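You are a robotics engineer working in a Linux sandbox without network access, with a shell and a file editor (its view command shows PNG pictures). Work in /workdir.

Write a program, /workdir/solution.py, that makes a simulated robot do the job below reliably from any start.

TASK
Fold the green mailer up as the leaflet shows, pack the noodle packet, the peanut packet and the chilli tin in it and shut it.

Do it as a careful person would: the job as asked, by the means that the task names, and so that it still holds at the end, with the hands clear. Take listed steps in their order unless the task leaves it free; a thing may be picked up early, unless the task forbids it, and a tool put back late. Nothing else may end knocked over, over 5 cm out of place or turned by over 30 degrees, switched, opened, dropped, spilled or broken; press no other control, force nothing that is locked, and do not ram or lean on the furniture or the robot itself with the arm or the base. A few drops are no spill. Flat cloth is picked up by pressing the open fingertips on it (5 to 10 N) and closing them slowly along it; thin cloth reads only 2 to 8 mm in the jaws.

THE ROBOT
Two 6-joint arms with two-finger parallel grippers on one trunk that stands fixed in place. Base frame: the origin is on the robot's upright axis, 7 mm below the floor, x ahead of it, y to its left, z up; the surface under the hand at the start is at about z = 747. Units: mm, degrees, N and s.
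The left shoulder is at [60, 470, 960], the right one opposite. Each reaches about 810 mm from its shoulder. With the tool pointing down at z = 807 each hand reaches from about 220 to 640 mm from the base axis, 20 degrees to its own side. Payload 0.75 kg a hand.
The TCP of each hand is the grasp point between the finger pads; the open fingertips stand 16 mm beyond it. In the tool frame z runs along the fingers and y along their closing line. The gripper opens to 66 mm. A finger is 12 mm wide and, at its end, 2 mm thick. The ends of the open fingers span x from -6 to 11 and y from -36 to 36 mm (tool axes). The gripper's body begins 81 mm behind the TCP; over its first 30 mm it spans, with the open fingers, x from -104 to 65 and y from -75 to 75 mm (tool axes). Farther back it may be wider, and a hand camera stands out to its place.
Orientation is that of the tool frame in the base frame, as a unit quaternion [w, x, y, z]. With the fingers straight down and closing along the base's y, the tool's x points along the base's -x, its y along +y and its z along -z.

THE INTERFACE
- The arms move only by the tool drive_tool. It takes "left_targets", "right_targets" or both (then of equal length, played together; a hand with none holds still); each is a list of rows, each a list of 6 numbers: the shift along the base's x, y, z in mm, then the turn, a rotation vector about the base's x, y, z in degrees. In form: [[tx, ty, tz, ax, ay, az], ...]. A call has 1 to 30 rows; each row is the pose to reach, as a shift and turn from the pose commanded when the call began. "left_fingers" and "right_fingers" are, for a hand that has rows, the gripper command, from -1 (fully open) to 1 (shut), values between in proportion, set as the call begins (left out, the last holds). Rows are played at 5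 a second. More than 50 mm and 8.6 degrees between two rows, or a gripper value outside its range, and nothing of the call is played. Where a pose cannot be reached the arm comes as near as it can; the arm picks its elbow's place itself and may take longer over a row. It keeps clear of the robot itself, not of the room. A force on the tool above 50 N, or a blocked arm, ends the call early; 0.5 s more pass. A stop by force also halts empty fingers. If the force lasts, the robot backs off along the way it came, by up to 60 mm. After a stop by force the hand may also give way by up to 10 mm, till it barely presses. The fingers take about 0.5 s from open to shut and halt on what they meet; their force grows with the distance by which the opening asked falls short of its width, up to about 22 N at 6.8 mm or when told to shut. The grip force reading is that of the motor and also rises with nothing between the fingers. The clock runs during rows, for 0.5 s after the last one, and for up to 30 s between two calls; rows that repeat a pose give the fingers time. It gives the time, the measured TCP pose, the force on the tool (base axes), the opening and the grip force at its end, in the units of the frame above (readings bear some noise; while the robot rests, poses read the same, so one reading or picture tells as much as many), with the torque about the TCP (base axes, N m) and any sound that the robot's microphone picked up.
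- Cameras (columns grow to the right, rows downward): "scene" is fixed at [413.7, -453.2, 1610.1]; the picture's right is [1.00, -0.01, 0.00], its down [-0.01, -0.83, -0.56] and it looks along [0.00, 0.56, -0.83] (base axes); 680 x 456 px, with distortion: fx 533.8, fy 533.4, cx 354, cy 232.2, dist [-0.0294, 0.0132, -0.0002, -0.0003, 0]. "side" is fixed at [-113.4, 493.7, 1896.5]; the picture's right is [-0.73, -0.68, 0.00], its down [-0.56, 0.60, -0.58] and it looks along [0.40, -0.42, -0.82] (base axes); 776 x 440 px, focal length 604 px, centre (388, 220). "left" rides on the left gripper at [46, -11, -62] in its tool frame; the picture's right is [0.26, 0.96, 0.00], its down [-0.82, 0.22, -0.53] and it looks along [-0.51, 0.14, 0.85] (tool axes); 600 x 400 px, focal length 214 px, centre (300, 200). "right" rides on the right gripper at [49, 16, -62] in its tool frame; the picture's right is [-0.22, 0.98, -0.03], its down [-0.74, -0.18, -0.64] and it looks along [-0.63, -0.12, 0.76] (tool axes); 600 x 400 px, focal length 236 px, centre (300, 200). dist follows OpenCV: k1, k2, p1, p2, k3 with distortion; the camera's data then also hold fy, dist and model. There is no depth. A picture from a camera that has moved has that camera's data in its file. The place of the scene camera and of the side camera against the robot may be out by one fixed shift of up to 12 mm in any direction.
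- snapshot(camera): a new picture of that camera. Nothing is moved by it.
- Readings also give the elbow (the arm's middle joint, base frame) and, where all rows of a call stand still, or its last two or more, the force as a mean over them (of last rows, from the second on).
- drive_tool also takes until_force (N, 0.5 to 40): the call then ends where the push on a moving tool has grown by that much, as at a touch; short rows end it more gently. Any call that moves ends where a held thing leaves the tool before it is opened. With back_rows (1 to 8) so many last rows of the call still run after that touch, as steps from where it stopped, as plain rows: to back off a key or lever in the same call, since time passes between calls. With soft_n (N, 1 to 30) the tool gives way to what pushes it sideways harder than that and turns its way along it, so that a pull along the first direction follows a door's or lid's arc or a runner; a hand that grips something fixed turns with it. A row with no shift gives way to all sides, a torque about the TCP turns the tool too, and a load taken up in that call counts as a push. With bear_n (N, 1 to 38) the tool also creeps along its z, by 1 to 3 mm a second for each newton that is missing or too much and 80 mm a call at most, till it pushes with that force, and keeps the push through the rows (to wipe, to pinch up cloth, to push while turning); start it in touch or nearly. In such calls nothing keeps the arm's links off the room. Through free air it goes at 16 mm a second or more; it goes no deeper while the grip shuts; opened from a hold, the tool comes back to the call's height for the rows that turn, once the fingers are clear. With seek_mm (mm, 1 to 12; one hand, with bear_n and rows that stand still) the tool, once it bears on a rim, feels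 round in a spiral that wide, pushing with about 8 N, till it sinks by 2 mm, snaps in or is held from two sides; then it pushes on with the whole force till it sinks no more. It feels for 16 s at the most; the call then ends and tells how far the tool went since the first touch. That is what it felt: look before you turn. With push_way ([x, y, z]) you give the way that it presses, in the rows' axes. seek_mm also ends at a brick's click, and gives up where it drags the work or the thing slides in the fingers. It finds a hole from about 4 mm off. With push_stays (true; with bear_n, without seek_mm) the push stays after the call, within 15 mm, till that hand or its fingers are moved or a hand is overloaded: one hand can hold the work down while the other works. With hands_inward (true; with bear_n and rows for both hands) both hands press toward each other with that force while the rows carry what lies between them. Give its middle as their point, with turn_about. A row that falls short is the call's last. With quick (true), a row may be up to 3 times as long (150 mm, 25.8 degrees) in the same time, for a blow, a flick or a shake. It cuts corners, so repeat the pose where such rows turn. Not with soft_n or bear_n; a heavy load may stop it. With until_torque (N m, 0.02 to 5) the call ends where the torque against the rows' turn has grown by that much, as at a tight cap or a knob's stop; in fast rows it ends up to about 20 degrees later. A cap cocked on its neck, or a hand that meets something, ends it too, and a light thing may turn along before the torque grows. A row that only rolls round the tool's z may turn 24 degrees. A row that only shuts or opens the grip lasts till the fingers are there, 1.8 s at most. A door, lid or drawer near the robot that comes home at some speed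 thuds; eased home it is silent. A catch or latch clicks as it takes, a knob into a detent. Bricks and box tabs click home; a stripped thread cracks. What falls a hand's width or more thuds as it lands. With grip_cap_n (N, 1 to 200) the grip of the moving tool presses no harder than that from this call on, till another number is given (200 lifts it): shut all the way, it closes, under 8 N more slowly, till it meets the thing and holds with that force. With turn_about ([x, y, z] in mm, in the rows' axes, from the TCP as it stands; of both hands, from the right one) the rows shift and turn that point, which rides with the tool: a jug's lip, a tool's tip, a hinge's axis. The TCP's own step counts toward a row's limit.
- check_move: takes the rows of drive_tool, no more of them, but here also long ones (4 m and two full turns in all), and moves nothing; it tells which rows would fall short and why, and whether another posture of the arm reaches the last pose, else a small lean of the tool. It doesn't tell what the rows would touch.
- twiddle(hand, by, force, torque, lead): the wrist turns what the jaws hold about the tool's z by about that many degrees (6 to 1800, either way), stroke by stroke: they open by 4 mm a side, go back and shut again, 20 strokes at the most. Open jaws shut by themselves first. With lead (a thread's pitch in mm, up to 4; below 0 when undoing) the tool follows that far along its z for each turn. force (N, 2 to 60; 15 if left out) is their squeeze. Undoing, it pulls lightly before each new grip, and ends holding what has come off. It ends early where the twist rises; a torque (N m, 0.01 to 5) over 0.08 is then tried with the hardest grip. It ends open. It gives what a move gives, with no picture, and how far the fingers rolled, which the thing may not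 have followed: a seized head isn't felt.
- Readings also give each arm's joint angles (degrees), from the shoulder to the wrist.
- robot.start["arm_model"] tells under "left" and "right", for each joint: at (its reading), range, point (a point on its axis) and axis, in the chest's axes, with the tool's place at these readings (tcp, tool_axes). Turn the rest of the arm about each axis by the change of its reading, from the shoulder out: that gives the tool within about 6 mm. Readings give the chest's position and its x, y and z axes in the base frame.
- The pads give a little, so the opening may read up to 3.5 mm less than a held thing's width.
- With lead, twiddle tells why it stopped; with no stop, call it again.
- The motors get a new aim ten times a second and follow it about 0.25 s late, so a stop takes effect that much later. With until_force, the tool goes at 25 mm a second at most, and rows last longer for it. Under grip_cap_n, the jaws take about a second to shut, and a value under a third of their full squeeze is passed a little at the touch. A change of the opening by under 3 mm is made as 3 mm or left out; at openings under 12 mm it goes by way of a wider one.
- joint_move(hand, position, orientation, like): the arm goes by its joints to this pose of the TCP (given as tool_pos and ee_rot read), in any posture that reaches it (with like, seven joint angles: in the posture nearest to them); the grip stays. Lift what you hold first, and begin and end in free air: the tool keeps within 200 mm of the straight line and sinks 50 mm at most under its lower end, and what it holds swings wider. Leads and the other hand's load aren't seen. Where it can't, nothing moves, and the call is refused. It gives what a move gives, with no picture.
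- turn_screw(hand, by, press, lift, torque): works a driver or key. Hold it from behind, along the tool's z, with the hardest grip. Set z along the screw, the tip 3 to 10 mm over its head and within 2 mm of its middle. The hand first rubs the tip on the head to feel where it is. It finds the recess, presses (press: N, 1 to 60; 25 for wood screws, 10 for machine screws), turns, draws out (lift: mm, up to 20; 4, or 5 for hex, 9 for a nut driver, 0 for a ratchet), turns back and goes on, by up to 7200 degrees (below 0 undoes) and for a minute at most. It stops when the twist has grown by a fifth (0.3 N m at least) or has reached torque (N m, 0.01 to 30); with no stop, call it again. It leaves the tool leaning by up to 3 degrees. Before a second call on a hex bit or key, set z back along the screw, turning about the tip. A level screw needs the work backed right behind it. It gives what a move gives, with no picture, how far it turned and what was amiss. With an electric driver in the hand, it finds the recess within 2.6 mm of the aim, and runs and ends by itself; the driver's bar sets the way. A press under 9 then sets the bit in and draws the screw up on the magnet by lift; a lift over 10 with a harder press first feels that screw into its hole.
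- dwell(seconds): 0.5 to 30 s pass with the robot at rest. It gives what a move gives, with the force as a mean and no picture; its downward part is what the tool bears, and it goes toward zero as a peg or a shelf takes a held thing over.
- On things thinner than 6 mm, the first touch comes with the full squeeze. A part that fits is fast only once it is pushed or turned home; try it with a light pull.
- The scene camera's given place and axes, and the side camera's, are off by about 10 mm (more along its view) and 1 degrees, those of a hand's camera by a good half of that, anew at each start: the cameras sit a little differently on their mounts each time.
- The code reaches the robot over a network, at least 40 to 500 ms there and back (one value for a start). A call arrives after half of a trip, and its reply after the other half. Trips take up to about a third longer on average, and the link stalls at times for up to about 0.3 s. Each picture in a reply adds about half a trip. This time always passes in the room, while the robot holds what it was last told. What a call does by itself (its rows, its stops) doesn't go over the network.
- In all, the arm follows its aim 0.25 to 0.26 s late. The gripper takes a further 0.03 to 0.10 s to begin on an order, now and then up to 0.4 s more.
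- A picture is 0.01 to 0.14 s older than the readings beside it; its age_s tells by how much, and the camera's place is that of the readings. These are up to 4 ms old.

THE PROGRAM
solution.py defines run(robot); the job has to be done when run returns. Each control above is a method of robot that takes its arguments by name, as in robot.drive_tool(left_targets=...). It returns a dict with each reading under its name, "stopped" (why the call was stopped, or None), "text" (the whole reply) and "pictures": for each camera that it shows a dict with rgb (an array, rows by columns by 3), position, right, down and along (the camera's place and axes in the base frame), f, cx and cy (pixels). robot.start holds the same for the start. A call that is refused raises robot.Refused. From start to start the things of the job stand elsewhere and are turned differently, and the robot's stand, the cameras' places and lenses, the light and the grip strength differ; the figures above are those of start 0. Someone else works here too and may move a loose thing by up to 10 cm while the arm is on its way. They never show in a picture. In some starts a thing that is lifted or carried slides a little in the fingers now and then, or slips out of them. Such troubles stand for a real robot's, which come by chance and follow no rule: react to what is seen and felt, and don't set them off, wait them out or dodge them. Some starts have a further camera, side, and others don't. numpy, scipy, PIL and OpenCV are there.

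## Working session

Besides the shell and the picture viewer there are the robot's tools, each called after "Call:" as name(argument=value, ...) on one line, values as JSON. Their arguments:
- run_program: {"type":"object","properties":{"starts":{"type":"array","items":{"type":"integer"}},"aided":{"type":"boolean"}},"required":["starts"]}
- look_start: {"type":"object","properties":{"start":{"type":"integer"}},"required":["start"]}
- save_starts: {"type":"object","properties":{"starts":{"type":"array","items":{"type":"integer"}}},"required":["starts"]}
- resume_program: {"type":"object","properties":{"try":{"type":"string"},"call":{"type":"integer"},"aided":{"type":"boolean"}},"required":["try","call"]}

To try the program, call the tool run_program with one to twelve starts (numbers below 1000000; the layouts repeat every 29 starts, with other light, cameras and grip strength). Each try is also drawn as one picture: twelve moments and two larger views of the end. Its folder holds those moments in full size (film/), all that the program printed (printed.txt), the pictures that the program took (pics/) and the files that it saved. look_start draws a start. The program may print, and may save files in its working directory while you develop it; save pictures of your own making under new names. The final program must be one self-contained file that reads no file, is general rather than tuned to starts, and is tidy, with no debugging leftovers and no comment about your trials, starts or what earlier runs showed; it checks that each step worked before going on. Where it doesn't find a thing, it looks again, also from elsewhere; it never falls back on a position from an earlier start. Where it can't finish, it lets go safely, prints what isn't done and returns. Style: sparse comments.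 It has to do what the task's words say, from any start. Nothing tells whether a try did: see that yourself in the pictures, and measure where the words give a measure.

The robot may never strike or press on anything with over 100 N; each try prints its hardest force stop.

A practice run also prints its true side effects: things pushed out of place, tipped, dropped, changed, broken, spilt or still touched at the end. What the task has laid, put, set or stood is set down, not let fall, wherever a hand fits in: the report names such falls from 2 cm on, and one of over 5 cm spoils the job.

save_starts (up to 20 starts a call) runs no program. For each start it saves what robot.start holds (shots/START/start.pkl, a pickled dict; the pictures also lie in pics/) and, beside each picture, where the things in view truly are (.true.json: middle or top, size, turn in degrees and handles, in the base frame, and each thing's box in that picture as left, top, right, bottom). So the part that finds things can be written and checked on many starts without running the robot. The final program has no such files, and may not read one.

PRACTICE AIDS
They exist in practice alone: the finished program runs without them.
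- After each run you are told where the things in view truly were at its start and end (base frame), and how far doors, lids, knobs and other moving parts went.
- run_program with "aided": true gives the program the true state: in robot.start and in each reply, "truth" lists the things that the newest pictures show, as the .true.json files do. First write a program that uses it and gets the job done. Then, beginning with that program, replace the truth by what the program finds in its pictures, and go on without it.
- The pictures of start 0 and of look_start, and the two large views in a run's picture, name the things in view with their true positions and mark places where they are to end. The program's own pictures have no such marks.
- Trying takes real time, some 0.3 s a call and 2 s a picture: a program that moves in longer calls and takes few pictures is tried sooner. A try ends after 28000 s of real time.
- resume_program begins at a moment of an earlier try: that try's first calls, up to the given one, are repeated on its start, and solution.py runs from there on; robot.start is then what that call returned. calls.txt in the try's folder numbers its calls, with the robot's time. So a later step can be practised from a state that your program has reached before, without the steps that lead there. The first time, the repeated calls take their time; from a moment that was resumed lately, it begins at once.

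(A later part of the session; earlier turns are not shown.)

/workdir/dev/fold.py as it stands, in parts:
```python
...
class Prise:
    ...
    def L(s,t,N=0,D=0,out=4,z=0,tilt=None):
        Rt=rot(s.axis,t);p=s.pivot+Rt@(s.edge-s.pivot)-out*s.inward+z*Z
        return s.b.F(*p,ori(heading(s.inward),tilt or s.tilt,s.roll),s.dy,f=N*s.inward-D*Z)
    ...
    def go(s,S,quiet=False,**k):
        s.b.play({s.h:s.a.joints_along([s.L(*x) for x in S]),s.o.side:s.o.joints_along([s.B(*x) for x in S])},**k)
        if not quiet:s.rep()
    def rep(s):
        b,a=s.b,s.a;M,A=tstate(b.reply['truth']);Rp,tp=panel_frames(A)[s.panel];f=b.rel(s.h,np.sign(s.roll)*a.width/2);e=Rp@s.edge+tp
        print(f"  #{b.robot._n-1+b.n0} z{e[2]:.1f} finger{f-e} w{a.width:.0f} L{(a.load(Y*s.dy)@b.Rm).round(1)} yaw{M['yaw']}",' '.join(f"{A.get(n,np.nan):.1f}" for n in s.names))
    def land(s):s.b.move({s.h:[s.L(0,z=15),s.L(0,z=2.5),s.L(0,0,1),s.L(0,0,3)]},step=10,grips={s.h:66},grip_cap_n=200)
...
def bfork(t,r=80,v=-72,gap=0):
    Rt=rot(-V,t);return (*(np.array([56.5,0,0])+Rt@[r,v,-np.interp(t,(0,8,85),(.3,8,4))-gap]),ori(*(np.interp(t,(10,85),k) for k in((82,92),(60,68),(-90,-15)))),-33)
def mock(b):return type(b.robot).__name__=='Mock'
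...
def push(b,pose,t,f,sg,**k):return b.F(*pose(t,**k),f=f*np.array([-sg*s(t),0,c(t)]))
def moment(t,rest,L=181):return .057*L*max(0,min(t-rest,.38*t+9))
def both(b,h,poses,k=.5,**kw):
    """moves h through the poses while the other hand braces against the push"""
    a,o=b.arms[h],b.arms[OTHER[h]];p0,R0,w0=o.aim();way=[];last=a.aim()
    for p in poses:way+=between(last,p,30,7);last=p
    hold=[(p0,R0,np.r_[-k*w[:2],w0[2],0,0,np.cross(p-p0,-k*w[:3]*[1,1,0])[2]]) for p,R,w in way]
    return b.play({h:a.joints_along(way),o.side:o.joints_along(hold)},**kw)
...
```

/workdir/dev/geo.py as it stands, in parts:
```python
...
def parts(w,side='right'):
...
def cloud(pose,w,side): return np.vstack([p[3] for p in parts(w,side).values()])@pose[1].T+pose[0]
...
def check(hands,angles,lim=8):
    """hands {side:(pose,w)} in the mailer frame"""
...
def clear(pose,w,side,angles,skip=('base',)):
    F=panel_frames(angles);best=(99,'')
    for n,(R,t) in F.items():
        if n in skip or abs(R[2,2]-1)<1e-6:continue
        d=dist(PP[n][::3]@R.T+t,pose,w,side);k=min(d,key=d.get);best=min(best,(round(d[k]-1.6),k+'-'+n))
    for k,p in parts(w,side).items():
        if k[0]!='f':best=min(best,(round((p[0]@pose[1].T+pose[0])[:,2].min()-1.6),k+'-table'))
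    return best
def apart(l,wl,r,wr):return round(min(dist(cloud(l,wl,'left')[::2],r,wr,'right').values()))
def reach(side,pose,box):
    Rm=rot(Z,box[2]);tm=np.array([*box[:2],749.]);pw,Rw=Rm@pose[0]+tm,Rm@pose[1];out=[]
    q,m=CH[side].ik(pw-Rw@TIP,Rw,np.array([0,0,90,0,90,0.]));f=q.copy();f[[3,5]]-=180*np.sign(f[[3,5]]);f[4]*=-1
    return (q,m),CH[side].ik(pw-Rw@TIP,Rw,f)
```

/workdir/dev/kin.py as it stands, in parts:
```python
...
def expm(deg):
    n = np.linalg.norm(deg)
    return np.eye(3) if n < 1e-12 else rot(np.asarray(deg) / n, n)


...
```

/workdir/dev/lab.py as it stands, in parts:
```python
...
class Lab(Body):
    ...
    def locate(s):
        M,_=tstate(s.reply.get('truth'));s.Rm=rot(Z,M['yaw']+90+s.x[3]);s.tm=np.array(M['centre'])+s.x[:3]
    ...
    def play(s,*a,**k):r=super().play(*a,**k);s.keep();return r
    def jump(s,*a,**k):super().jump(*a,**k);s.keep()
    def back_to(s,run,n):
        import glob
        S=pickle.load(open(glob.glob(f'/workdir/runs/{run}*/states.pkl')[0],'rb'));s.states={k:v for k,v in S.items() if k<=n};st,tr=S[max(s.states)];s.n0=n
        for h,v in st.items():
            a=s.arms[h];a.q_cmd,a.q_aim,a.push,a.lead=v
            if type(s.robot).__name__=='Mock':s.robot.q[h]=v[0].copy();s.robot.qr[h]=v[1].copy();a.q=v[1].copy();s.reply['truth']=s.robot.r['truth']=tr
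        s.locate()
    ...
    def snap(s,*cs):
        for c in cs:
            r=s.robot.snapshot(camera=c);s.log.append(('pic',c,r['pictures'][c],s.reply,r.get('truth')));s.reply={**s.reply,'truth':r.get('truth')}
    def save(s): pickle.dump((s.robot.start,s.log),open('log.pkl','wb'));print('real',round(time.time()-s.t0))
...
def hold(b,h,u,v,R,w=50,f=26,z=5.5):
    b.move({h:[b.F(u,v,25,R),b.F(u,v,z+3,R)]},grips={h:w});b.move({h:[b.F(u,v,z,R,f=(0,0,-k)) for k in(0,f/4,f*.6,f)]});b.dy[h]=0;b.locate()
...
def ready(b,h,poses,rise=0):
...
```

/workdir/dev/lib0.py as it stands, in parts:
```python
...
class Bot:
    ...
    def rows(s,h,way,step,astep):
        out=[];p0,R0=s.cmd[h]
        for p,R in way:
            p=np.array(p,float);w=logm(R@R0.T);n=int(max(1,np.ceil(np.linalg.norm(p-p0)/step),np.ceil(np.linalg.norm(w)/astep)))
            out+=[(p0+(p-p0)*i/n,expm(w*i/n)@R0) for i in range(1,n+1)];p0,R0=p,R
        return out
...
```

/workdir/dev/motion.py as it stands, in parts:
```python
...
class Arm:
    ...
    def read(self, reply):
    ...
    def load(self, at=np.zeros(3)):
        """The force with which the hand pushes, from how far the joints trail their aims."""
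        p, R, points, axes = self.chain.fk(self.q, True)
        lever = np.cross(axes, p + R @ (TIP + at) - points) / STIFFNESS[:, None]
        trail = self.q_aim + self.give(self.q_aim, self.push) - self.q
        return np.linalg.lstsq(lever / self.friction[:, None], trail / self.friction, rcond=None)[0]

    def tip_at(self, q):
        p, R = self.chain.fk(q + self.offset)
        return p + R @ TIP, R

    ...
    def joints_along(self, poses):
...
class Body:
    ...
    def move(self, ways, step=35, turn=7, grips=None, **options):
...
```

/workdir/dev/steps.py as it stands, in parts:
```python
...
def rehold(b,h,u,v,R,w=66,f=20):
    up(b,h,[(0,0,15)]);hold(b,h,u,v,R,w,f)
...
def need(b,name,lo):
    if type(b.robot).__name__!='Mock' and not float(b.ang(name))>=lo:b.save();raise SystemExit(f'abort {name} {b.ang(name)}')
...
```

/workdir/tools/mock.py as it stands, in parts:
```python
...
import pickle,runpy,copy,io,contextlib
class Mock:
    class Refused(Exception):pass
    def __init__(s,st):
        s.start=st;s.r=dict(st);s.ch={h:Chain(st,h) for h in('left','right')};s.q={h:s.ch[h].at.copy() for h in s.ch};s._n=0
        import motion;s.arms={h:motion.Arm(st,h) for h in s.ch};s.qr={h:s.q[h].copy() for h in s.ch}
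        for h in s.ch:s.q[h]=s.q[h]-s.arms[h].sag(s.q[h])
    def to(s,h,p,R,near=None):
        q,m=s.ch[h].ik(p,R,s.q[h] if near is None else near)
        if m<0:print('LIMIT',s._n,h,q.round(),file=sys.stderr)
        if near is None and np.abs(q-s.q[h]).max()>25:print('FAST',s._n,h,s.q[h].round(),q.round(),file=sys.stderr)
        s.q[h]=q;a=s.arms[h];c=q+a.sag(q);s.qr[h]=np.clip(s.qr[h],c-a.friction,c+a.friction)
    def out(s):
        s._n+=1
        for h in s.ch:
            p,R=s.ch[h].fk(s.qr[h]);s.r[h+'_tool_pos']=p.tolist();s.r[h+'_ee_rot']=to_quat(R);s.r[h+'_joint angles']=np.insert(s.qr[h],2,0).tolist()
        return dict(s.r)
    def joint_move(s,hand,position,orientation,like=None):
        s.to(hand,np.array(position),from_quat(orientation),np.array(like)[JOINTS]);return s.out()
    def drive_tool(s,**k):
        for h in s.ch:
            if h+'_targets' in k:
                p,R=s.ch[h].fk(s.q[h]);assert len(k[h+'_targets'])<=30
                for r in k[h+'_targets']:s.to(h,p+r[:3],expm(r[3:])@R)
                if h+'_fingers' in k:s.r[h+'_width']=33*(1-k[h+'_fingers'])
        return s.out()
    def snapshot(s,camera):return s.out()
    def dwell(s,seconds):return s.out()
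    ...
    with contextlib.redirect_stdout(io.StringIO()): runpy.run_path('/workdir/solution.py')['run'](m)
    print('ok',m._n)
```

```bash
cd /workdir && cat >> dev/fold.py <<'E'
def dock(P,cap,D=22):
    h=P.h;N=cap+1
    P.land();P.go([(0,3,k,2) for k in (3,2,1,1,3,6,D*.6,D,D)],True,grips={h:22},grip_cap_n=2)
    P.go([(0,3,k,2) for k in (D,D*.6,5,3,2,1)]+[(t,3,0,2) for t in(0,1,2,3,3)],True)
    P.go([(3,0,0,4)]*3+[(0,0,k,4) for k in(0,1,3)],True,grips={h:66},grip_cap_n=200)
    P.go([(0,3,k,2) for k in (3,2,1,1,3,6,6)],grips={h:22},grip_cap_n=2)
    P.go([(0,N,k,2) for k in (4,3,2,1)]+[(t,N,0,2) for t in(0,1,2,4)],True,grips={h:22},grip_cap_n=cap)
def fr(b,t,w,v=-25,f=1):
    n=np.array([s(t),0,c(t)]);e=np.array([-c(t),0,s(t)]);R=rot(X,np.interp(t,(36,80),(0,20)))@ori(0,np.interp(t,(36,60,88),(17.4,20,3)),90)
    p=np.array([-56.5,v,0])+63*e-1.6*n+np.interp(t,(36,50,60,72,88),(1.5,4,9,22,40))*R[:,2]
    return b.F(*p,R,w/2,f=f*moment(t,0)/63*n)
def fp(b,h,t,rest=0,D=10,r=None,lean=None):
    v,r0,l0,roll=(-12,24,20,90) if h=='right' else(60,28,-32,-90);r=r or r0;lean=lean or l0
    R=rot(V,t-90)@rot(X,lean)@ori(0,0,roll);p=np.array([-56.5-r0*c(t),v,r0*s(t)])-(r-r0)*R[:,2]
    p,R,w=b.F(*p,R,f=(0,0,-D));w[3:]+=b.Rm@V*(moment(t,rest)+D*r0*c(t));return p,R,w
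def bw(t,v=None,gap=0):
    r=np.interp(t,(36,118,152),(86,67,56));v=v or np.interp(t,(36,118),(-76,-60))
    n=np.array([-s(t),0,c(t)]);p=np.array([56.5+r*c(t),v,r*s(t)])-(gap+6)*n
    return (*p,ori(np.interp(t,(40,80,150),(125,122,100)),np.interp(t,(40,120,160),(72,70,55)),-90))
E
cat > /tmp/s.py <<'E'
import sys;sys.path.insert(0,'/workdir/dev')
from fold import *
import geo,itertools
class B:
    Rm=np.eye(3);tm=np.zeros(3);P=Lab.P;F=Lab.F
b=B();F=b.F
for u,v,az,t,w in((10,60,-80,38,55),(20,60,-75,38,55),(30,60,-70,38,50),(25,60,-80,38,60)):
    H=F(u,v,3,ori(az,t,0))
    print(u,v,az,[geo.clear(H,w,'left',A) for A in({'back':65},{'back':72},{'front':75},{'front':88})],[geo.apart(H,w,fr(b,t,30),30) for t in(36,60,88)],geo.apart(H,w,F(*bfork(70)),66))
for t in(90,120,138):print(t,geo.clear(fp(b,'right',t),3,'right',{'back':33,'front':t},('base','front')),geo.reach('right',fp(b,'right',t),(385,-120,-10))[0])
for t,f in((60,100),(80,100),(95,90),(105,82),(118,76)):print(t,f,geo.clear(fp(b,'left',f),3,'left',{'back':t,'front':f},('base','front','fearL')),geo.apart(fp(b,'left',f),3,F(*bw(t)),0),geo.reach('left',fp(b,'left',f),(385,-120,-10))[0],geo.reach('left',fp(b,'left',f),(370,-232,0))[0][1].round())
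for t in(34,50,70,90,118,135,152):print(t,geo.check({'right':(F(*bw(t)),0)},{'back':t,'wingR':8,'front':76}))
E
python3 /tmp/s.py
```

```text
10 60 -80 [(12, 'rail-wingL'), (4, 'rail-wingL'), (1, 'rail-fearL'), (0, 'rail-fearL')] [42, 48, 16] 84
20 60 -75 [(6, 'f+-back'), (1, 'rail-wingL'), (-2, 'rail-fearL'), (-3, 'rail-fearL')] [47, 48, 23] 85
30 60 -70 [(0, 'f+-back'), (-2, 'rail-wingL'), (0, 'rail-fearL'), (-5, 'rail-fearL')] [49, 49, 28] 88
25 60 -80 [(-1, 'f+-back'), (-7, 'rail-wingL'), (5, 'rail-fearL'), (-1, 'rail-fearL')] [49, 48, 30] 87
90 (3, 'cam-fearR') (array([ 47.6,  25.6, 114. ,  25.1,  25.5, -53.8]), np.float64(44.43816458812633))
120 (3, 'cam-fearR') (array([ 35.2,  38.9,  95.5,  41.7,  59.6, -65.7]), np.float64(31.08374791383769))
138 (1, 'rail-back') (array([ 30.6,  50.5,  82.2,  46.8,  78.4, -63.6]), np.float64(19.50813122771138))
60 100 (41, 'rail-bearL') 135 (array([ 51.3,  51.4,  66.8,  38.5,  52.7, -67.3]), np.float64(18.554427980690207)) -6.0
80 100 (35, 'rail-back') 123 (array([ 51.3,  51.4,  66.8,  38.5,  52.7, -67.3]), np.float64(18.554427980690207)) -6.0
95 90 (22, 'rail-lid') 125 (array([ 54. ,  46.1,  77. ,  36.7,  39.6, -71.2]), np.float64(23.925020300783295)) 5.0
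105 82 (15, 'rail-lid') 122 (array([ 56.4,  42.9,  83.9,  35.3,  28.9, -73.5]), np.float64(27.108046902768436)) 9.0
118 76 (-6, 'rail-wingL') 119 (array([ 58.4,  41.2,  88.5,  34. ,  20.8, -74.5]), np.float64(28.849458357270343)) 11.0
34 r.f+-lid:-2 r.f--lid:1 r.f+-wingR:-12 r.f--wingR:1 r.rail-wingR:5 r.cam-wingR:6 r.rail-table:1
50 r.f+-lid:-3 r.f--lid:0 r.f+-wingR:-7 r.f--wingR:1 r.rail-wingR:5 r.cam-wingR:2
70 r.f+-lid:-2 r.f--lid:0 r.f+-wingR:-2 r.f--wingR:1 r.cam-wingR:-4
90 r.f+-back:7 r.f--back:7 r.f+-lid:-1 r.f--lid:-0 r.f+-wingR:1 r.f--wingR:1 r.cam-wingR:-3
118 r.f+-back:4 r.f--back:2 r.f+-lid:0 r.f--lid:-1 r.f--bearR:5 r.f+-wingR:2 r.f--wingR:-0 r.cam-wingR:-3
135 r.f+-back:1 r.f--back:-1 r.f+-lid:1 r.f--lid:-1 r.f--bearR:4 r.f+-wingR:4 r.f--wingR:-0 r.cam-wingR:-0
152 r.f+-back:2 r.f--back:-0 r.f+-lid:2 r.f--lid:1 r.f--bearR:5 r.f+-wingR:7 r.f--wingR:2
```

```bash
cd /workdir && sed -i 's/(40,80,150),(125,122,100))/(40,80,150),(128,130,105))/; s/(-12,24,20,90)/(-12,26,15,90)/; s/rot(X,np.interp(t,(36,80),(0,20)))@ori(0,np.interp(t,(36,60,88),(17.4,20,3)),90)/rot(X,np.interp(t,(36,78),(0,15)))@ori(0,np.interp(t,(36,60,78),(17.4,19,11)),90)/; s/(36,50,60,72,88),(1.5,4,9,22,40)/(36,50,60,70,78),(1.5,4,10,22,36)/' dev/fold.py
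cat > solution.py <<'E'
import sys; sys.path.insert(0,'/workdir/dev')
from fold import *
def run(robot):
    b=Lab(robot);F=b.F;h='right';R=[h];b.back_to('043',9);a=b.arms[h]
    rehold(b,'left',12,62,ori(-82,38,0),55,27)
    P=Prise(b,h,'wingR',(187,-136.1),7,-90,('back','wingR'));b.move({h:[P.L(0,z=40)]});b.snap(h);dock(P,2)
    P.go([(t,3,0,2,min(t*.6,7)) for t in(6,9,12,15,18,21,24,27,27,27,27)]);P.go([(24,0,0,2,5),(10,0,0,12,3)],grips={h:66},grip_cap_n=200);b.locate();need(b,'wingR',3)
    b.move({h:[F(*bfork(0,100,-150,-8)),F(*bfork(0,100,-146),f=(0,0,-2))]},step=12)
    b.move({h:[F(*bfork(0,95,-120),f=(0,0,-2)),F(*bfork(0,90,-76),f=(0,2,-1))]},step=5);b.rep('in',R);b.snap(h)
    both(b,h,[push(b,bfork,t,moment(t,0)/85,1,r=90-t/7,v=-76+t/8) for t in list(np.linspace(6,68,10))+[68]*12]);b.rep('fork',R);need(b,'back',50)
    both(b,h,[push(b,bfork,t,moment(t,33)/85,1,v=-68) for t in(58,48,38,28)]+[F(*bfork(28,v=-170))]);b.rep('out',R);b.locate()
    P=Prise(b,h,'front',(-119.4,-25),7,90);up(b,h,[(0,-20,60)]);ready(b,h,[P.L(0,z=60),P.L(0),P.L(40)]);b.snap(h);dock(P,4)
    P.go([(t,5,0,2,0,7+max(0,t-10)*.4) for t in(6,8,10,12,15,18,21,24,28,32,36)]);need(b,'front',25)
    both(b,h,[fr(b,t,55) for t in np.linspace(36,60,6)],grips={h:55},grip_cap_n=200);b.rep('60',R)
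    both(b,h,[fr(b,t,w) for t,w in((63,42),(66,30),(70,30),(74,30),(78,30))],grips={h:30});b.dy[h]=15;b.rep('78',R);need(b,'front',65)
    b.move({h:[fp(b,h,80,D=3),fp(b,h,80,D=6),fp(b,h,80)]},grips={h:0});b.dy[h]=0;b.rep('pinch',R)
    up(b,'left',[(0,5,15),(-10,110,80)]);b.snap('scene');b.rep('free',R)
    b.move({h:[fp(b,h,t) for t in list(np.linspace(86,134,9))+[134]*18]});b.rep('over',R)
    b.move({h:[fp(b,h,t,74) for t in np.linspace(128,75,9)]});b.move({h:[fp(b,h,75,75,0)]*2+[fp(b,h,75,75,0,r=100)]},grips={h:24});b.rep('rest',R);b.locate()
    b.save()
E
./mk
```

```text
ok 36
```

Call:
resume_program(try="043_start0", call=9, aided=true)

```text
start 0: the program ran to its end; ended at 88 s after 36 calls; force stops 0; side effects: none; picture: runs/055_start0/film.png
truly, at the start (base frame, mm): green mailer middle [368.0, -96.0, 749.0], turned -99.0 degrees; noodle packet middle [299.0, 245.0, 764.0], turned 94.0 degrees; green mailer inside top [372.0, -96.0, 750.0], turned -99.0 degrees; peanut packet middle [365.0, 238.0, 764.0], turned 97.0 degrees; chilli tin middle [504.0, 223.0, 764.0], turned 102.0 degrees; small goods board middle [394.0, 239.0, 751.0], turned -87.0 degrees; green mailer front wall middle [282.0, -81.0, 749.0], turned to 0.0 degrees (shut 90.0, open 0.0); green mailer left front ear middle [302.0, 32.0, 749.0], turned to -0.0 degrees (shut 90.0, open 0.0); green mailer left inner wall middle [400.0, 96.0, 749.0], turned to 0.0 degrees (shut 90.0, open 0.0); green mailer left outer wall middle [389.0, 28.0, 749.0], turned to -0.0 degrees (shut 90.0, open 0.0); green mailer left wall top middle [394.0, 62.0, 749.0], turned to 0.0 degrees (shut 90.0, open 0.0); green mailer right front ear middle [264.0, -195.0, 749.0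], turned to -0.0 degrees (shut 90.0, open 0.0); green mailer right outer wall middle [348.0, -219.0, 749.0], turned to -0.0 degrees (shut 90.0, open 0.0); green mailer back wall middle [455.0, -110.0, 749.0], turned to -0.0 degrees (shut 90.0, open 0.0); green mailer left back ear middle [472.0, 3.0, 749.0], turned to 0.0 degrees (shut 90.0, open 0.0); green mailer right wall top middle [342.0, -253.0, 749.0], turned to 0.0 degrees (shut 90.0, open 0.0)
truly, at the end (base frame, mm): green mailer middle [385.0, -117.0, 749.0], turned -104.0 degrees; noodle packet middle [299.0, 245.0, 764.0], turned 94.0 degrees; green mailer inside top [389.0, -118.0, 750.0], turned -104.0 degrees; peanut packet middle [365.0, 238.0, 764.0], turned 97.0 degrees; chilli tin middle [504.0, 223.0, 764.0], turned 102.0 degrees; green mailer front wall middle [322.0, -102.0, 779.0], turned to 74.8 degrees (shut 90.0, open 0.0); green mailer left inner wall middle [431.0, 72.0, 749.0], turned to 0.0 degrees (shut 90.0, open 0.0); green mailer left wall top middle [423.0, 38.0, 749.0], turned to 0.0 degrees (shut 90.0, open 0.0); green mailer left outer wall middle [414.0, 4.0, 749.0], turned to 0.0 degrees (shut 90.0, open 0.0); green mailer right front ear middle [295.0, -213.0, 778.0], turned to -0.7 degrees (shut 90.0, open 0.0); green mailer left front ear middle [349.0, 10.0, 778.0], turned to -0.7 degrees (shut 90.0, open 0.0); green mailer left back ear middle [492.0, -25.0, 764.0], turned to 0.0 degrees (shut 90.0, open 0.0); green mailer right outer wall middle [355.0, -238.0, 749.0], turned to 0.0 degrees (shut 90.0, open 0.0); green mailer left lid wing middle [564.0, -53.0, 807.0], turned to 0.0 degrees (shut 90.0, open 0.0); green mailer right wall top middle [347.0, -272.0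, 749.0], turned to -0.0 degrees (shut 90.0, open 0.0); green mailer back wall middle [466.0, -137.0, 764.0], turned to 29.6 degrees (shut 90.0, open 0.0)
truly, parts that move: green mailer front wall turns from 90 (shut) to 0 (open) degrees: 0 at the start, 0 to 134.9 on the way, 74.8 at the end; green mailer left front ear turns from 90 (shut) to 0 (open) degrees: -0 at the start, -0.7 to -0 on the way, -0.7 at the end; green mailer left inner wall turns from 90 (shut) to 0 (open) degrees: 0 at the start, 0 to 0 on the way, 0 at the end; green mailer left outer wall turns from 90 (shut) to 0 (open) degrees: -0 at the start, -0 to -0 on the way, 0 at the end; green mailer left wall top turns from 90 (shut) to 0 (open) degrees: 0 at the start, 0 to 0 on the way, 0 at the end; green mailer right front ear turns from 90 (shut) to 0 (open) degrees: -0 at the start, -0.7 to -0 on the way, -0.7 at the end; green mailer right outer wall turns from 90 (shut) to 0 (open) degrees: -0 at the start, -0 to -0 on the way, 0 at the end; green mailer back wall turns from 90 (shut) to 0 (open) degrees: -0 at the start, -0 to 68.3 on the way, 29.6 at the end
  #19 z0.6 finger[-5.8 -1.2 -2.5] w55 L[ 0.8  3.6 -5.2] yaw-104.0 -0.0 0.6
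  #21 z31.7 finger[-3.1  0.5 -3.1] w55 L[-1.5  2.1  4.1] yaw-104.0 5.1 19.9
  #22 z3.6 finger[ -4.  -15.9  10. ] w66 L[-1.7 -1.   0.3] yaw-104.0 0.0 3.8
in       #24 r[152.7 -81.8  -0.1] e[ 6.2 -5.8  0.1] F[-7 -7  5] L[-4  1 -2] w66 M[ 387 -116  749] -103/0 back=5 wingR=16
fork     #26 r[ 91.4 -67.4  73.4] e[0.3 0.1 0.7] F[ 8  1 -5] L[-5 -1 -1] w66 M[ 387 -116  749] -103/0 back=68 lid=2 wingR=8
out      #27 r[ 131.9 -170.5   32.4] e[ 1.5 -0.5  0.9] F[ 5  2 -6] L[ 1  1 -1] w66 M[ 387 -116  749] -103/0 back=30 wingR=8
  #35 z1.0 finger[ 0.3 -0.9 -1.3] w58 L[ 3.   0.1 -4.8] yaw-103.0 0.9
  #37 z37.6 finger[-0.1 -1.3 -1. ] w56 L[5.7 0.4 2.9] yaw-103.0 36.7
60       #38 r[-89.9 -21.   46.7] e[1.5 2.4 4.1] F[-2  7 -3] L[5 1 1] w56 M[ 388 -116  749] -103/0 back=30 front=61
78       #39 r[-61.9 -14.8  30.5] e[2.5 1.  3.4] F[-9 -6  3] L[ 7  4 -4] w32 M[ 388 -116  749] -103/0 back=30 front=79
pinch    #40 r[-63.1 -14.6  21.3] e[-2.1 -2.6 -4.3] F[ 1  1 14] L[-1 -3 -6] w2 M[ 386 -116  749] -104/0 back=30 front=75
free     #42 r[-65.2 -13.8  21.2] e[-4.1 -1.8 -4.4] F[ 0  0 14] L[-1 -3 -6] w2 M[ 384 -114  749] -103/0 back=30 front=76
over     #43 r[-42.1 -13.   15.3] e[-3.6 -1.  -3.5] F[-5 -5 12] L[  1   1 -11] w2 M[ 386 -114  749] -103/0 back=30 front=135
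rest     #45 r[-81.8 -31.3  93.3] e[-0.  -0.2 -0.9] F[ 2  7 -3] L[-1 -3  1] w24 M[ 385 -117  749] -104/0 back=30 front=75
real 163
```

```bash
cd /workdir && sed -i 's/np.interp(t,(36,118,152),(86,67,56))/np.interp(t,(30,118,152),(102,68,56))/; s/np.interp(t,(40,120,160),(72,70,55))/np.interp(t,(28,40,120,160),(68,72,70,55))/' dev/fold.py
cat > solution.py <<'E'
import sys; sys.path.insert(0,'/workdir/dev')
from fold import *
def run(robot):
    b=Lab(robot);F=b.F;h='right';g='left';R=[h];b.back_to('055',45);a=b.arms[h];o=b.arms[g]
    up(b,h,[(0,-170,0)])
    ready(b,h,[F(*bw(26,v=-190)),F(*bw(28)),F(*bw(90)),F(*bw(152))])
    ready(b,g,[fp(b,g,75,75,0,r=95),fp(b,g,75),fp(b,g,100)]);b.move({g:[fp(b,g,75,75,0,r=95)]*2+[fp(b,g,75,75,0)]},grips={g:26},step=15);b.dy={g:0,h:0}
    b.move({g:[fp(b,g,75,75,0)]*3+[fp(b,g,t,75,14) for t in(75,82,90,96)],h:[F(*bw(26,v=-170))]*3+[F(*bw(26))]},grips={g:0,h:0});b.snap('scene');b.rep('set')
    def two(T,fw):b.play({h:a.joints_along([push(b,bw,t,moment(t,30)/np.interp(t,(30,118,152),(102,68,56)),1) for t in T]),g:o.joints_along([fp(b,g,f,75,14) for f in np.interp(T,(80,114),fw)])})
    two(np.linspace(30,80,9),(96,76));b.rep('80');two(np.linspace(85,114,7),(96,76));b.rep('114');need(b,'back',100)
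    b.move({g:[fp(b,g,75,75,0)]*2+[fp(b,g,73,75,0,r=80)]},grips={g:22});up(b,g,[(-20,150,0)]);b.rep('left',R)
    b.move({h:[push(b,bw,t,moment(t,30)/np.interp(t,(118,152),(68,56)),1) for t in list(np.linspace(119,152,7))+[152]*18]});b.rep('top',R)
    def back(t):
        p=bw(t);r=np.interp(t,(80,152),(44,56));n=np.array([-s(t),0,c(t)]);return F(*(np.array([56.5+r*c(t),p[1],r*s(t)])-6*n),p[3],f=n*moment(t,86)/r)
    b.move({h:[back(t) for t in np.linspace(146,76,10)]});b.rep('back',R);up(b,h,[(15,-130,0)]);b.locate();b.snap('scene')
    b.save()
E
./mk
```

```text
ok 14
```

Call:
resume_program(try="055_start0", call=45, aided=true)

```text
start 0: the program crashed; ended at 102 s after 8 calls; force stops 0; side effects: kit box front is still touched; kit box right back ear is still touched; kit box back is still touched; picture: runs/056_start0/film.png
truly, at the start (base frame, mm): green mailer middle [368.0, -96.0, 749.0], turned -99.0 degrees; noodle packet middle [299.0, 245.0, 764.0], turned 94.0 degrees; green mailer inside top [372.0, -96.0, 750.0], turned -99.0 degrees; peanut packet middle [365.0, 238.0, 764.0], turned 97.0 degrees; chilli tin middle [504.0, 223.0, 764.0], turned 102.0 degrees; small goods board middle [394.0, 239.0, 751.0], turned -87.0 degrees; green mailer front wall middle [282.0, -81.0, 749.0], turned to 0.0 degrees (shut 90.0, open 0.0); green mailer left front ear middle [302.0, 32.0, 749.0], turned to -0.0 degrees (shut 90.0, open 0.0); green mailer left inner wall middle [400.0, 96.0, 749.0], turned to 0.0 degrees (shut 90.0, open 0.0); green mailer left outer wall middle [389.0, 28.0, 749.0], turned to -0.0 degrees (shut 90.0, open 0.0); green mailer left wall top middle [394.0, 62.0, 749.0], turned to 0.0 degrees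 (shut 90.0, open 0.0); green mailer right front ear middle [264.0, -195.0, 749.0], turned to -0.0 degrees (shut 90.0, open 0.0); green mailer right outer wall middle [348.0, -219.0, 749.0], turned to -0.0 degrees (shut 90.0, open 0.0); green mailer back wall middle [455.0, -110.0, 749.0], turned to -0.0 degrees (shut 90.0, open 0.0); green mailer left back ear middle [472.0, 3.0, 749.0], turned to 0.0 degrees (shut 90.0, open 0.0); green mailer right wall top middle [342.0, -253.0, 749.0], turned to 0.0 degrees (shut 90.0, open 0.0)
truly, at the end (base frame, mm): green mailer middle [366.0, -117.0, 785.0], turned -107.0 degrees; noodle packet middle [299.0, 245.0, 764.0], turned 94.0 degrees; green mailer inside top [368.0, -117.0, 789.0], turned -107.0 degrees; peanut packet middle [365.0, 238.0, 764.0], turned 97.0 degrees; chilli tin middle [504.0, 223.0, 764.0], turned 102.0 degrees; green mailer left front ear middle [350.0, 9.0, 778.0], turned to -3.2 degrees (shut 90.0, open 0.0); green mailer right back ear middle [380.0, -241.0, 850.0], turned to 3.1 degrees (shut 90.0, open 0.0); green mailer front wall middle [317.0, -101.0, 779.0], turned to 114.4 degrees (shut 90.0, open 0.0); green mailer back wall middle [415.0, -132.0, 851.0], turned to 36.2 degrees (shut 90.0, open 0.0); green mailer left outer wall middle [402.0, 3.0, 786.0], turned to 2.9 degrees (shut 90.0, open 0.0); green mailer right outer wall middle [328.0, -236.0, 786.0], turned to 1.8 degrees (shut 90.0, open 0.0); green mailer left wall top middle [412.0, 37.0, 787.0], turned to 0.0 degrees (shut 90.0, open 0.0); green mailer right wall top middle [317.0, -269.0, 787.0], turned to -0.0 degrees (shut 90.0, open 0.0); green mailer right lid wing middle [401.0, -238.0, 936.0], turned to 8.2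 degrees (shut 90.0, open 0.0); green mailer right front ear middle [282.0, -211.0, 778.0], turned to -0.9 degrees (shut 90.0, open 0.0); green mailer left back ear middle [449.0, -22.0, 850.0], turned to 0.0 degrees (shut 90.0, open 0.0)
truly, parts that move: green mailer front wall turns from 90 (shut) to 0 (open) degrees: 0 at the start, 0 to 134.9 on the way, 114.4 at the end; green mailer left front ear turns from 90 (shut) to 0 (open) degrees: -0 at the start, -3.2 to -0 on the way, -3.2 at the end; green mailer left inner wall turns from 90 (shut) to 0 (open) degrees: 0 at the start, 0 to 0 on the way, 0 at the end; green mailer left outer wall turns from 90 (shut) to 0 (open) degrees: -0 at the start, -0 to 2.9 on the way, 2.9 at the end; green mailer left wall top turns from 90 (shut) to 0 (open) degrees: 0 at the start, 0 to 0 on the way, 0 at the end; green mailer right front ear turns from 90 (shut) to 0 (open) degrees: -0 at the start, -0.9 to -0 on the way, -0.9 at the end; green mailer right outer wall turns from 90 (shut) to 0 (open) degrees: -0 at the start, -0 to 1.8 on the way, 1.8 at the end; green mailer back wall turns from 90 (shut) to 0 (open) degrees: -0 at the start, -0 to 68.3 on the way, 36.2 at the end
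   ready right room 8 pitch 53
set      #51 l[-51.5  58.5  29.5] e[ 2.2 -1.6  1.7] F[-4  3 21] L[ -6   7 -12] w2 r[149.7 -75.9  39.3] e[-1.1  0.1 -0. ] F[-10  -3   4] L[-2 -2  2] w0 M[ 389 -119  749] -103/0 back=38 front=95 wingR=12
80       #52 l[-53.4  58.6  29.4] e[ 0.3 -1.5  1.6] F[-4  4 21] L[ -1   1 -18] w2 r[ 69.8 -64.5  80.2] e[-6.9  2.9 -0.2] F[ 9  3 -5] L[-2  0 -2] w0 M[ 380 -120  765] -106/17 back=55 fearL=-2 front=114 outerL=2 outerR=2 wingR=8
114      #53 l[-66.5  58.8  28.5] e[-3.2 -1.2  1.3] F[ 0  2 18] L[  4  -4 -17] w2 r[ 26.  -60.9  64.3] e[-7.7 -0.1 -1.7] F[11  0  0] L[-3  3 -2] w0 M[ 366 -117  785] -107/39 back=36 bearR=3 fearL=-3 front=114 outerL=3 outerR=2 wingR=8
real 23
abort back 36
```

```bash
cd /workdir && cat > solution.py <<'E'
import sys; sys.path.insert(0,'/workdir/dev')
from fold import *
def run(robot):
    b=Lab(robot);F=b.F;h='right';g='left';b.back_to('055',27);a=b.arms[h];b.dy[h]=0
    up(b,h,[(0,-20,20),(-120,0,40)])
    for tilt,roll in((58,-90),(45,-90),(30,-90),(15,-90),(0,-90),(35,0)):
        R=ori(100,tilt,roll);b.jump(h,F(0,-125,35,R));b.move({h:[F(0,-125,8,R)]*3+[F(0,-125,4,R,f=(0,0,-4)),F(0,-125,4,R,f=(0,0,-7))]},grips={h:0});o=[]
        for v in(-100,-150):
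            b.move({h:[F(0,v,4,R,f=(0,0,-7))]},step=6);o.append((a.load()@b.Rm,a.force@b.Rm))
        print(tilt,roll,o[0][0],o[1][0],o[0][1],o[1][1]);b.rep('',[h]);up(b,h,[(0,0,30)])
    b.save()
E
./mk
```

```text
ok 31
```

Call:
resume_program(try="055_start0", call=27, aided=true)

```text
start 0: the program ran to its end; ended at 99 s after 31 calls; force stops 1, the hardest at 63 N; side effects: kit box left inner is still touched; picture: runs/057_start0/film.png
truly, at the start (base frame, mm): green mailer middle [368.0, -96.0, 749.0], turned -99.0 degrees; noodle packet middle [299.0, 245.0, 764.0], turned 94.0 degrees; green mailer inside top [372.0, -96.0, 750.0], turned -99.0 degrees; peanut packet middle [365.0, 238.0, 764.0], turned 97.0 degrees; chilli tin middle [504.0, 223.0, 764.0], turned 102.0 degrees; small goods board middle [394.0, 239.0, 751.0], turned -87.0 degrees; green mailer front wall middle [282.0, -81.0, 749.0], turned to 0.0 degrees (shut 90.0, open 0.0); green mailer left front ear middle [302.0, 32.0, 749.0], turned to -0.0 degrees (shut 90.0, open 0.0); green mailer left inner wall middle [400.0, 96.0, 749.0], turned to 0.0 degrees (shut 90.0, open 0.0); green mailer left outer wall middle [389.0, 28.0, 749.0], turned to -0.0 degrees (shut 90.0, open 0.0); green mailer left wall top middle [394.0, 62.0, 749.0], turned to 0.0 degrees (shut 90.0, open 0.0); green mailer right front ear middle [264.0, -195.0, 749.0], turned to -0.0 degrees (shut 90.0, open 0.0); green mailer right outer wall middle [348.0, -219.0, 749.0], turned to -0.0 degrees (shut 90.0, open 0.0); green mailer back wall middle [455.0, -110.0, 749.0], turned to -0.0 degrees (shut 90.0, open 0.0); green mailer left back ear middle [472.0, 3.0, 749.0], turned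 to 0.0 degrees (shut 90.0, open 0.0); green mailer right wall top middle [342.0, -253.0, 749.0], turned to 0.0 degrees (shut 90.0, open 0.0)
truly, at the end (base frame, mm): green mailer middle [354.0, -227.0, 749.0], turned -103.0 degrees; noodle packet middle [299.0, 245.0, 764.0], turned 94.0 degrees; green mailer inside top [357.0, -228.0, 750.0], turned -103.0 degrees; peanut packet middle [365.0, 238.0, 764.0], turned 97.0 degrees; chilli tin middle [504.0, 223.0, 764.0], turned 102.0 degrees; green mailer left inner wall middle [398.0, -38.0, 749.0], turned to 0.0 degrees (shut 90.0, open 0.0); green mailer left wall top middle [390.0, -71.0, 749.0], turned to -0.0 degrees (shut 90.0, open 0.0); green mailer left outer wall middle [382.0, -105.0, 749.0], turned to -0.0 degrees (shut 90.0, open 0.0); green mailer left back ear middle [461.0, -134.0, 762.0], turned to 0.0 degrees (shut 90.0, open 0.0); green mailer back wall middle [436.0, -246.0, 763.0], turned to 27.0 degrees (shut 90.0, open 0.0); green mailer right outer wall middle [325.0, -349.0, 749.0], turned to 0.0 degrees (shut 90.0, open 0.0); green mailer front wall middle [268.0, -207.0, 749.0], turned to 0.0 degrees (shut 90.0, open 0.0); green mailer right back ear middle [409.0, -358.0, 762.0], turned to 0.0 degrees (shut 90.0, open 0.0); green mailer left front ear middle [295.0, -95.0, 749.0], turned to 0.0 degrees (shut 90.0, open 0.0); green mailer right front ear middle [243.0, -319.0, 749.0], turned to 0.0 degrees (shut 90.0, open 0.0); green mailer right wall top middle [317.0, -383.0, 749.0], turned to 0.1 degrees (shut 90.0, open 0.0)
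truly, parts that move: green mailer front wall turns from 90 (shut) to 0 (open) degrees: 0 at the start, 0 to 0 on the way, 0 at the end; green mailer left front ear turns from 90 (shut) to 0 (open) degrees: -0 at the start, -0 to -0 on the way, 0 at the end; green mailer left inner wall turns from 90 (shut) to 0 (open) degrees: 0 at the start, 0 to 0 on the way, 0 at the end; green mailer left outer wall turns from 90 (shut) to 0 (open) degrees: -0 at the start, -0 to 0.1 on the way, -0 at the end; green mailer left wall top turns from 90 (shut) to 0 (open) degrees: 0 at the start, 0 to 0 on the way, -0 at the end; green mailer right front ear turns from 90 (shut) to 0 (open) degrees: -0 at the start, -0 to -0 on the way, 0 at the end; green mailer right outer wall turns from 90 (shut) to 0 (open) degrees: -0 at the start, -0 to -0 on the way, 0 at the end; green mailer back wall turns from 90 (shut) to 0 (open) degrees: -0 at the start, -0 to 68.3 on the way, 27 at the end
  ! {'stopped': 'stopped in row 3 (right hand): the force on the tool passed its limit at 63 N (the readings are from after the stop); the commanded pose is now the measured one'}
58 -90 [0. 0. 0.] [  2.3 -11.5 -18. ] [-0.2  0.5  2.9] [ 0.7 16.  22.7]
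         #32 r[  -5.  -132.4   17.5] e[-5.  17.6 13.4] F[ 1 16 23] L[  2 -11 -18] w0 M[ 388 -117  749] -103/0 back=30
45 -90 [ 1.8  3.6 -8.2] [  1.3   0.6 -10.6] [-4.  -4.4 10.9] [ 3.6  3.  -1.8]
         #37 r[  -2.6 -149.5    3. ] e[-2.5  0.5 -1.1] F[ 4  3 -2] L[  1   1 -11] w0 M[ 380 -139  749] -103/0 back=29
30 -90 [-3.1 -2.8 -6.6] [  2.1   1.7 -11.4] [-2.7 -5.8 11.9] [3.1 4.3 0. ]
         #42 r[  -2.3 -149.9    2.6] e[-2.3  0.1 -1.5] F[3 4 0] L[  2   2 -11] w0 M[ 372 -162  749] -103/0 back=28
15 -90 [ 0.5  2.4 -6. ] [-0.6 -1.6 -8.3] [-3.1 -6.  10.8] [ 3.1  4.8 -0.1]
         #47 r[  -2.3 -151.     2.4] e[-2.3 -1.  -1.6] F[3 5 0] L[-1 -2 -8] w0 M[ 365 -184  749] -103/0 back=28
0 -90 [ 1.7  4.3 -9. ] [-2.  -3.1 -0.6] [-4.1 -6.6 13.6] [3.6 5.7 0.4]
         #52 r[  -1.7 -150.6    1.9] e[-1.8 -0.6 -2.1] F[4 6 0] L[-2 -3 -1] w0 M[ 360 -205  749] -103/0 back=27
35 0 [ -0.5   1.3 -13.2] [  3.8   3.5 -12.7] [-2.9 -4.7 14. ] [3.6 3.5 0.7]
         #57 r[  -1.8 -149.     5. ] e[-1.8  0.9  1. ] F[4 4 1] L[  4   4 -13] w0 M[ 354 -226  749] -103/0 back=27
real 112
```

```bash
cd /workdir && python3 - <<'E'
s=open('tools/mock.py').read()
s=s.replace("""        s.q[h]=q;a=s.arms[h];c=q+a.sag(q);s.qr[h]=np.clip(s.qr[h],c-a.friction,c+a.friction)
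""","""        s.q[h]=q;a=s.arms[h];c=q+a.sag(q);q0=s.qr[h];q1=np.clip(s.qr[h],c-a.friction,c+a.friction)
        for k in(np.linspace(0,1,10)[1:] if near is not None else[1]):s.qr[h]=q0+(q1-q0)*k;s.look(h)
    def look(s,h):
        import geo
        P={g:s.arms[g].tip_at(s.qr[g]+CAL[g]) for g in s.ch};w={g:s.r[g+'_width'] for g in s.ch}
        V=np.vstack([p[0] for k,p in geo.parts(w[h],h).items() if k[0]!='f'])@P[h][1].T+P[h][0];C=geo.cloud(P[h],w[h],h)
        for k,d in(('table',V[:,2].min()-TABLE),('platform',np.maximum(C[:,0]-183,C[:,2]-839).min()),('hands',geo.apart(P['left'],w['left'],P['right'],w['right'])-10)):
            if d<s.worst.get((s._n,h,k),0):s.worst[s._n,h,k]=round(d)
    worst={}
""").replace("class Mock:","x=np.load('/workdir/runs/004_start0/cal.npy');CAL={'left':x[4:10],'right':x[16:22]};TABLE=747.4+x[2]\nclass Mock:").replace("print('ok',m._n)","print('ok',m._n,*(f'#{n}{h[0]}.{k}:{d}' for (n,h,k),d in m.worst.items()))")
s=s.replace("""                for r in k[h+'_targets']:s.to(h,p+r[:3],expm(r[3:])@R)
                if h+'_fingers' in k:s.r[h+'_width']=33*(1-k[h+'_fingers'])
""","""                rows[h]=[(h,p+r[:3],expm(r[3:])@R) for r in k[h+'_targets']]
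                if h+'_fingers' in k:s.r[h+'_width']=33*(1-k[h+'_fingers'])
        for both in zip(*rows.values()):
            for r in both:s.to(*r)
""").replace("    def drive_tool(s,**k):\n","    def drive_tool(s,**k):\n        rows={}\n")
open('tools/mock.py','w').write(s)
E
./mk; sed -i 's/((58,-90),(45,-90),(30,-90),(15,-90),(0,-90),(35,0))/((44,-90),(20,-90),(0,-90),(35,0))/' solution.py; ./mk
```

```text
ok 31 #2r.table:-15 #3r.table:-16 #4r.table:-15
ok 21
```

Call:
resume_program(try="055_start0", call=27, aided=true)

```text
start 0: the program ran to its end; ended at 85 s after 21 calls; force stops 0; side effects: kit box is still touched; picture: runs/058_start0/film.png
truly, at the start (base frame, mm): green mailer middle [368.0, -96.0, 749.0], turned -99.0 degrees; noodle packet middle [299.0, 245.0, 764.0], turned 94.0 degrees; green mailer inside top [372.0, -96.0, 750.0], turned -99.0 degrees; peanut packet middle [365.0, 238.0, 764.0], turned 97.0 degrees; chilli tin middle [504.0, 223.0, 764.0], turned 102.0 degrees; small goods board middle [394.0, 239.0, 751.0], turned -87.0 degrees; green mailer front wall middle [282.0, -81.0, 749.0], turned to 0.0 degrees (shut 90.0, open 0.0); green mailer left front ear middle [302.0, 32.0, 749.0], turned to -0.0 degrees (shut 90.0, open 0.0); green mailer left inner wall middle [400.0, 96.0, 749.0], turned to 0.0 degrees (shut 90.0, open 0.0); green mailer left outer wall middle [389.0, 28.0, 749.0], turned to -0.0 degrees (shut 90.0, open 0.0); green mailer left wall top middle [394.0, 62.0, 749.0], turned to 0.0 degrees (shut 90.0, open 0.0); green mailer right front ear middle [264.0, -195.0, 749.0], turned to -0.0 degrees (shut 90.0, open 0.0); green mailer right outer wall middle [348.0, -219.0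, 749.0], turned to -0.0 degrees (shut 90.0, open 0.0); green mailer back wall middle [455.0, -110.0, 749.0], turned to -0.0 degrees (shut 90.0, open 0.0); green mailer left back ear middle [472.0, 3.0, 749.0], turned to 0.0 degrees (shut 90.0, open 0.0); green mailer right wall top middle [342.0, -253.0, 749.0], turned to 0.0 degrees (shut 90.0, open 0.0)
truly, at the end (base frame, mm): green mailer middle [399.0, -112.0, 749.0], turned -102.0 degrees; noodle packet middle [299.0, 245.0, 764.0], turned 94.0 degrees; green mailer inside top [403.0, -113.0, 750.0], turned -102.0 degrees; peanut packet middle [365.0, 238.0, 764.0], turned 97.0 degrees; chilli tin middle [504.0, 223.0, 764.0], turned 102.0 degrees; green mailer right wall top middle [366.0, -268.0, 749.0], turned to 0.0 degrees (shut 90.0, open 0.0); green mailer left outer wall middle [425.0, 11.0, 749.0], turned to 0.1 degrees (shut 90.0, open 0.0); green mailer right outer wall middle [373.0, -234.0, 749.0], turned to -0.0 degrees (shut 90.0, open 0.0); green mailer right inner wall middle [359.0, -302.0, 749.0], turned to -0.0 degrees (shut 90.0, open 0.0); green mailer left back ear middle [504.0, -17.0, 764.0], turned to 0.0 degrees (shut 90.0, open 0.0); green mailer left wall top middle [433.0, 45.0, 749.0], turned to -0.0 degrees (shut 90.0, open 0.0); green mailer right front ear middle [291.0, -206.0, 749.0], turned to 0.0 degrees (shut 90.0, open 0.0); green mailer back wall middle [481.0, -129.0, 765.0], turned to 29.8 degrees (shut 90.0, open 0.0); green mailer left front ear middle [338.0, 19.0, 749.0], turned to 0.0 degrees (shut 90.0, open 0.0); green mailer right back ear middle [456.0, -241.0, 764.0], turned to 0.0 degrees (shut 90.0, open 0.0); green mailer front wall middle [313.0,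 -93.0, 749.0], turned to 0.0 degrees (shut 90.0, open 0.0)
truly, parts that move: green mailer front wall turns from 90 (shut) to 0 (open) degrees: 0 at the start, 0 to 0 on the way, 0 at the end; green mailer left front ear turns from 90 (shut) to 0 (open) degrees: -0 at the start, -0 to -0 on the way, 0 at the end; green mailer left inner wall turns from 90 (shut) to 0 (open) degrees: 0 at the start, 0 to 0 on the way, -0 at the end; green mailer left outer wall turns from 90 (shut) to 0 (open) degrees: -0 at the start, -0 to 0.1 on the way, 0.1 at the end; green mailer left wall top turns from 90 (shut) to 0 (open) degrees: 0 at the start, 0 to 0 on the way, -0 at the end; green mailer right front ear turns from 90 (shut) to 0 (open) degrees: -0 at the start, -0 to -0 on the way, 0 at the end; green mailer right outer wall turns from 90 (shut) to 0 (open) degrees: -0 at the start, -0 to -0 on the way, -0 at the end; green mailer back wall turns from 90 (shut) to 0 (open) degrees: -0 at the start, -0 to 30.3 on the way, 29.8 at the end
44 -90 [  3.5  12.6 -20. ] [  3.6   2.1 -11.6] [ -6.  -14.9  17.5] [ 3.   4.3 -2. ]
         #32 r[  -5.1 -149.2    2.4] e[-5.1  0.7 -1.7] F[ 3  4 -2] L[  4   2 -12] w0 M[ 389 -115  749] -103/0 back=30
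20 -90 [  3.3  14.5 -19.2] [ 0.7 -1.6 -5.2] [ -4.9 -19.4  20.8] [3.2 6.2 0.1]
         #37 r[  -3.5 -148.8    2.2] e[-3.5  1.1 -1.8] F[3 6 0] L[ 1 -2 -5] w0 M[ 395 -111  749] -103/0 back=30
0 -90 [  7.8  20.7 -22.7] [ 0.4 -2.8 -3.1] [ -8.6 -23.1  24.2] [2.9 6.9 0.1]
         #42 r[  -3.5 -147.3    1.7] e[-3.5  2.7 -2.3] F[3 7 0] L[ 0 -3 -3] w0 M[ 399 -110  749] -102/0 back=30
35 0 [  5.6  18.3 -24.1] [  2.2  -0.6 -10.6] [ -7.4 -20.7  25. ] [2.1 5.8 0.6]
         #47 r[  -4.1 -147.     4.9] e[-4.1  3.   0.9] F[2 6 1] L[  2  -1 -11] w0 M[ 399 -112  749] -102/0 back=30
real 76
```

```bash
cd /workdir && cat >> dev/fold.py <<'E'
def bwr(t):return np.interp(t,(30,118,152),(102,68,56))
def raise_front(b):
    h='right';R=[h]
    P=Prise(b,h,'front',(-119.4,-25),7,90);ready(b,h,[P.L(0,z=60),P.L(0),P.L(40)]);b.snap(h);dock(P,4)
    P.go([(t,5,0,2,0,7+max(0,t-10)*.4) for t in(6,8,10,12,15,18,21,24,28,32,36)]);need(b,'front',25)
    both(b,h,[fr(b,t,55) for t in np.linspace(36,60,6)],grips={h:55},grip_cap_n=200)
    both(b,h,[fr(b,t,w) for t,w in((63,42),(66,30),(70,30),(74,30),(78,30))],grips={h:30});b.dy[h]=15;b.rep('78',R);need(b,'front',65)
    b.move({h:[fp(b,h,80,D=3),fp(b,h,80,D=6),fp(b,h,80)]},grips={h:0});b.dy[h]=0
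E
cat > solution.py <<'E'
import sys; sys.path.insert(0,'/workdir/dev')
from fold import *
def run(robot):
    b=Lab(robot);F=b.F;h='right';g='left';R=[h];b.back_to('055',27);a=b.arms[h];o=b.arms[g]
    up(b,g,[(0,0,20),(-60,30,110)]);H=ori(-40,36,180);ready(b,g,[F(-50,90,110,H),F(-48,60,3,H)]);hold(b,g,-48,60,H,66,28)
    b.move({h:[F(*bw(26,v=-170))]*3+[F(*bw(26))]},grips={h:0});b.snap('scene');b.dy[h]=0;b.rep('set')
    both(b,h,[push(b,bw,t,moment(t,30)/bwr(t),1) for t in np.linspace(30,80,9)]);b.rep('80',R)
    both(b,h,[push(b,bw,t,moment(t,30)/bwr(t),1) for t in np.linspace(85,122,8)]);b.rep('122');need(b,'back',100)
    b.move({g:[F(-56,66,20,H),F(-110,190,90,H)]});b.rep('left',R)
    b.move({h:[push(b,bw,t,moment(t,30)/bwr(t),1) for t in list(np.linspace(126,152,6))+[152]*18]});b.rep('top',R)
    def back(t):
        p=bw(t);r=np.interp(t,(80,152),(44,56));n=np.array([-s(t),0,c(t)]);return F(*(np.array([56.5+r*c(t),p[1],r*s(t)])-6*n),p[3],f=n*moment(t,86)/r)
    b.move({h:[back(t) for t in np.linspace(146,76,10)]});b.rep('back',R);up(b,h,[(15,-130,0),(-150,-160,60)]);b.snap('scene');b.locate();need(b,'back',70)
    H=ori(-82,38,0);ready(b,g,[F(-70,180,130,H),F(0,66,3,H)]);b.move({g:[F(-15,90,70,H)]});hold(b,g,-3,68,H,55,27);b.rep('hold',[g])
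    raise_front(b)
    up(b,'left',[(0,5,15),(-10,110,80)]);b.snap('scene');b.rep('free',R)
    b.move({h:[fp(b,h,t) for t in list(np.linspace(86,122,7))+[122]*18]});b.rep('over',R)
    b.move({h:[fp(b,h,t,66) for t in np.linspace(116,90,5)]});b.rep('90',R);b.locate()
    b.save()
E
./mk
```

```text
ok 33 #0l.table:-9 #3l.table:-21 #6l.table:-21 #7l.table:-19 #16l.table:-39 #20l.table:-40 #21l.table:-40 #22l.table:-39 #23l.table:-40 #24l.table:-41 #25l.table:-41 #26l.table:-41 #27l.table:-41 #29l
```

```bash
cd /workdir && sed -i 's/import motion;s.arms/import motion;motion.STIFFNESS*=1e3;s.arms/' tools/mock.py && sed -i "s/=='Mock':s.robot.q\[h\]=v\[0\].copy();s.robot.qr/=='Mock':a.q_cmd=v[1]-a.sag(v[1]);s.robot.q[h]=a.q_cmd.copy();s.robot.qr/" dev/lab.py && ./mk
```

```text
ok 33 #19r.hands:-1 #20l.hands:-1 #20r.hands:-1 #21l.hands:-1 #21r.hands:-1 #22r.hands:-1 #22l.hands:-1 #23l.hands:-1 #23r.hands:-1 #24l.hands:-1 #24r.hands:-1
```

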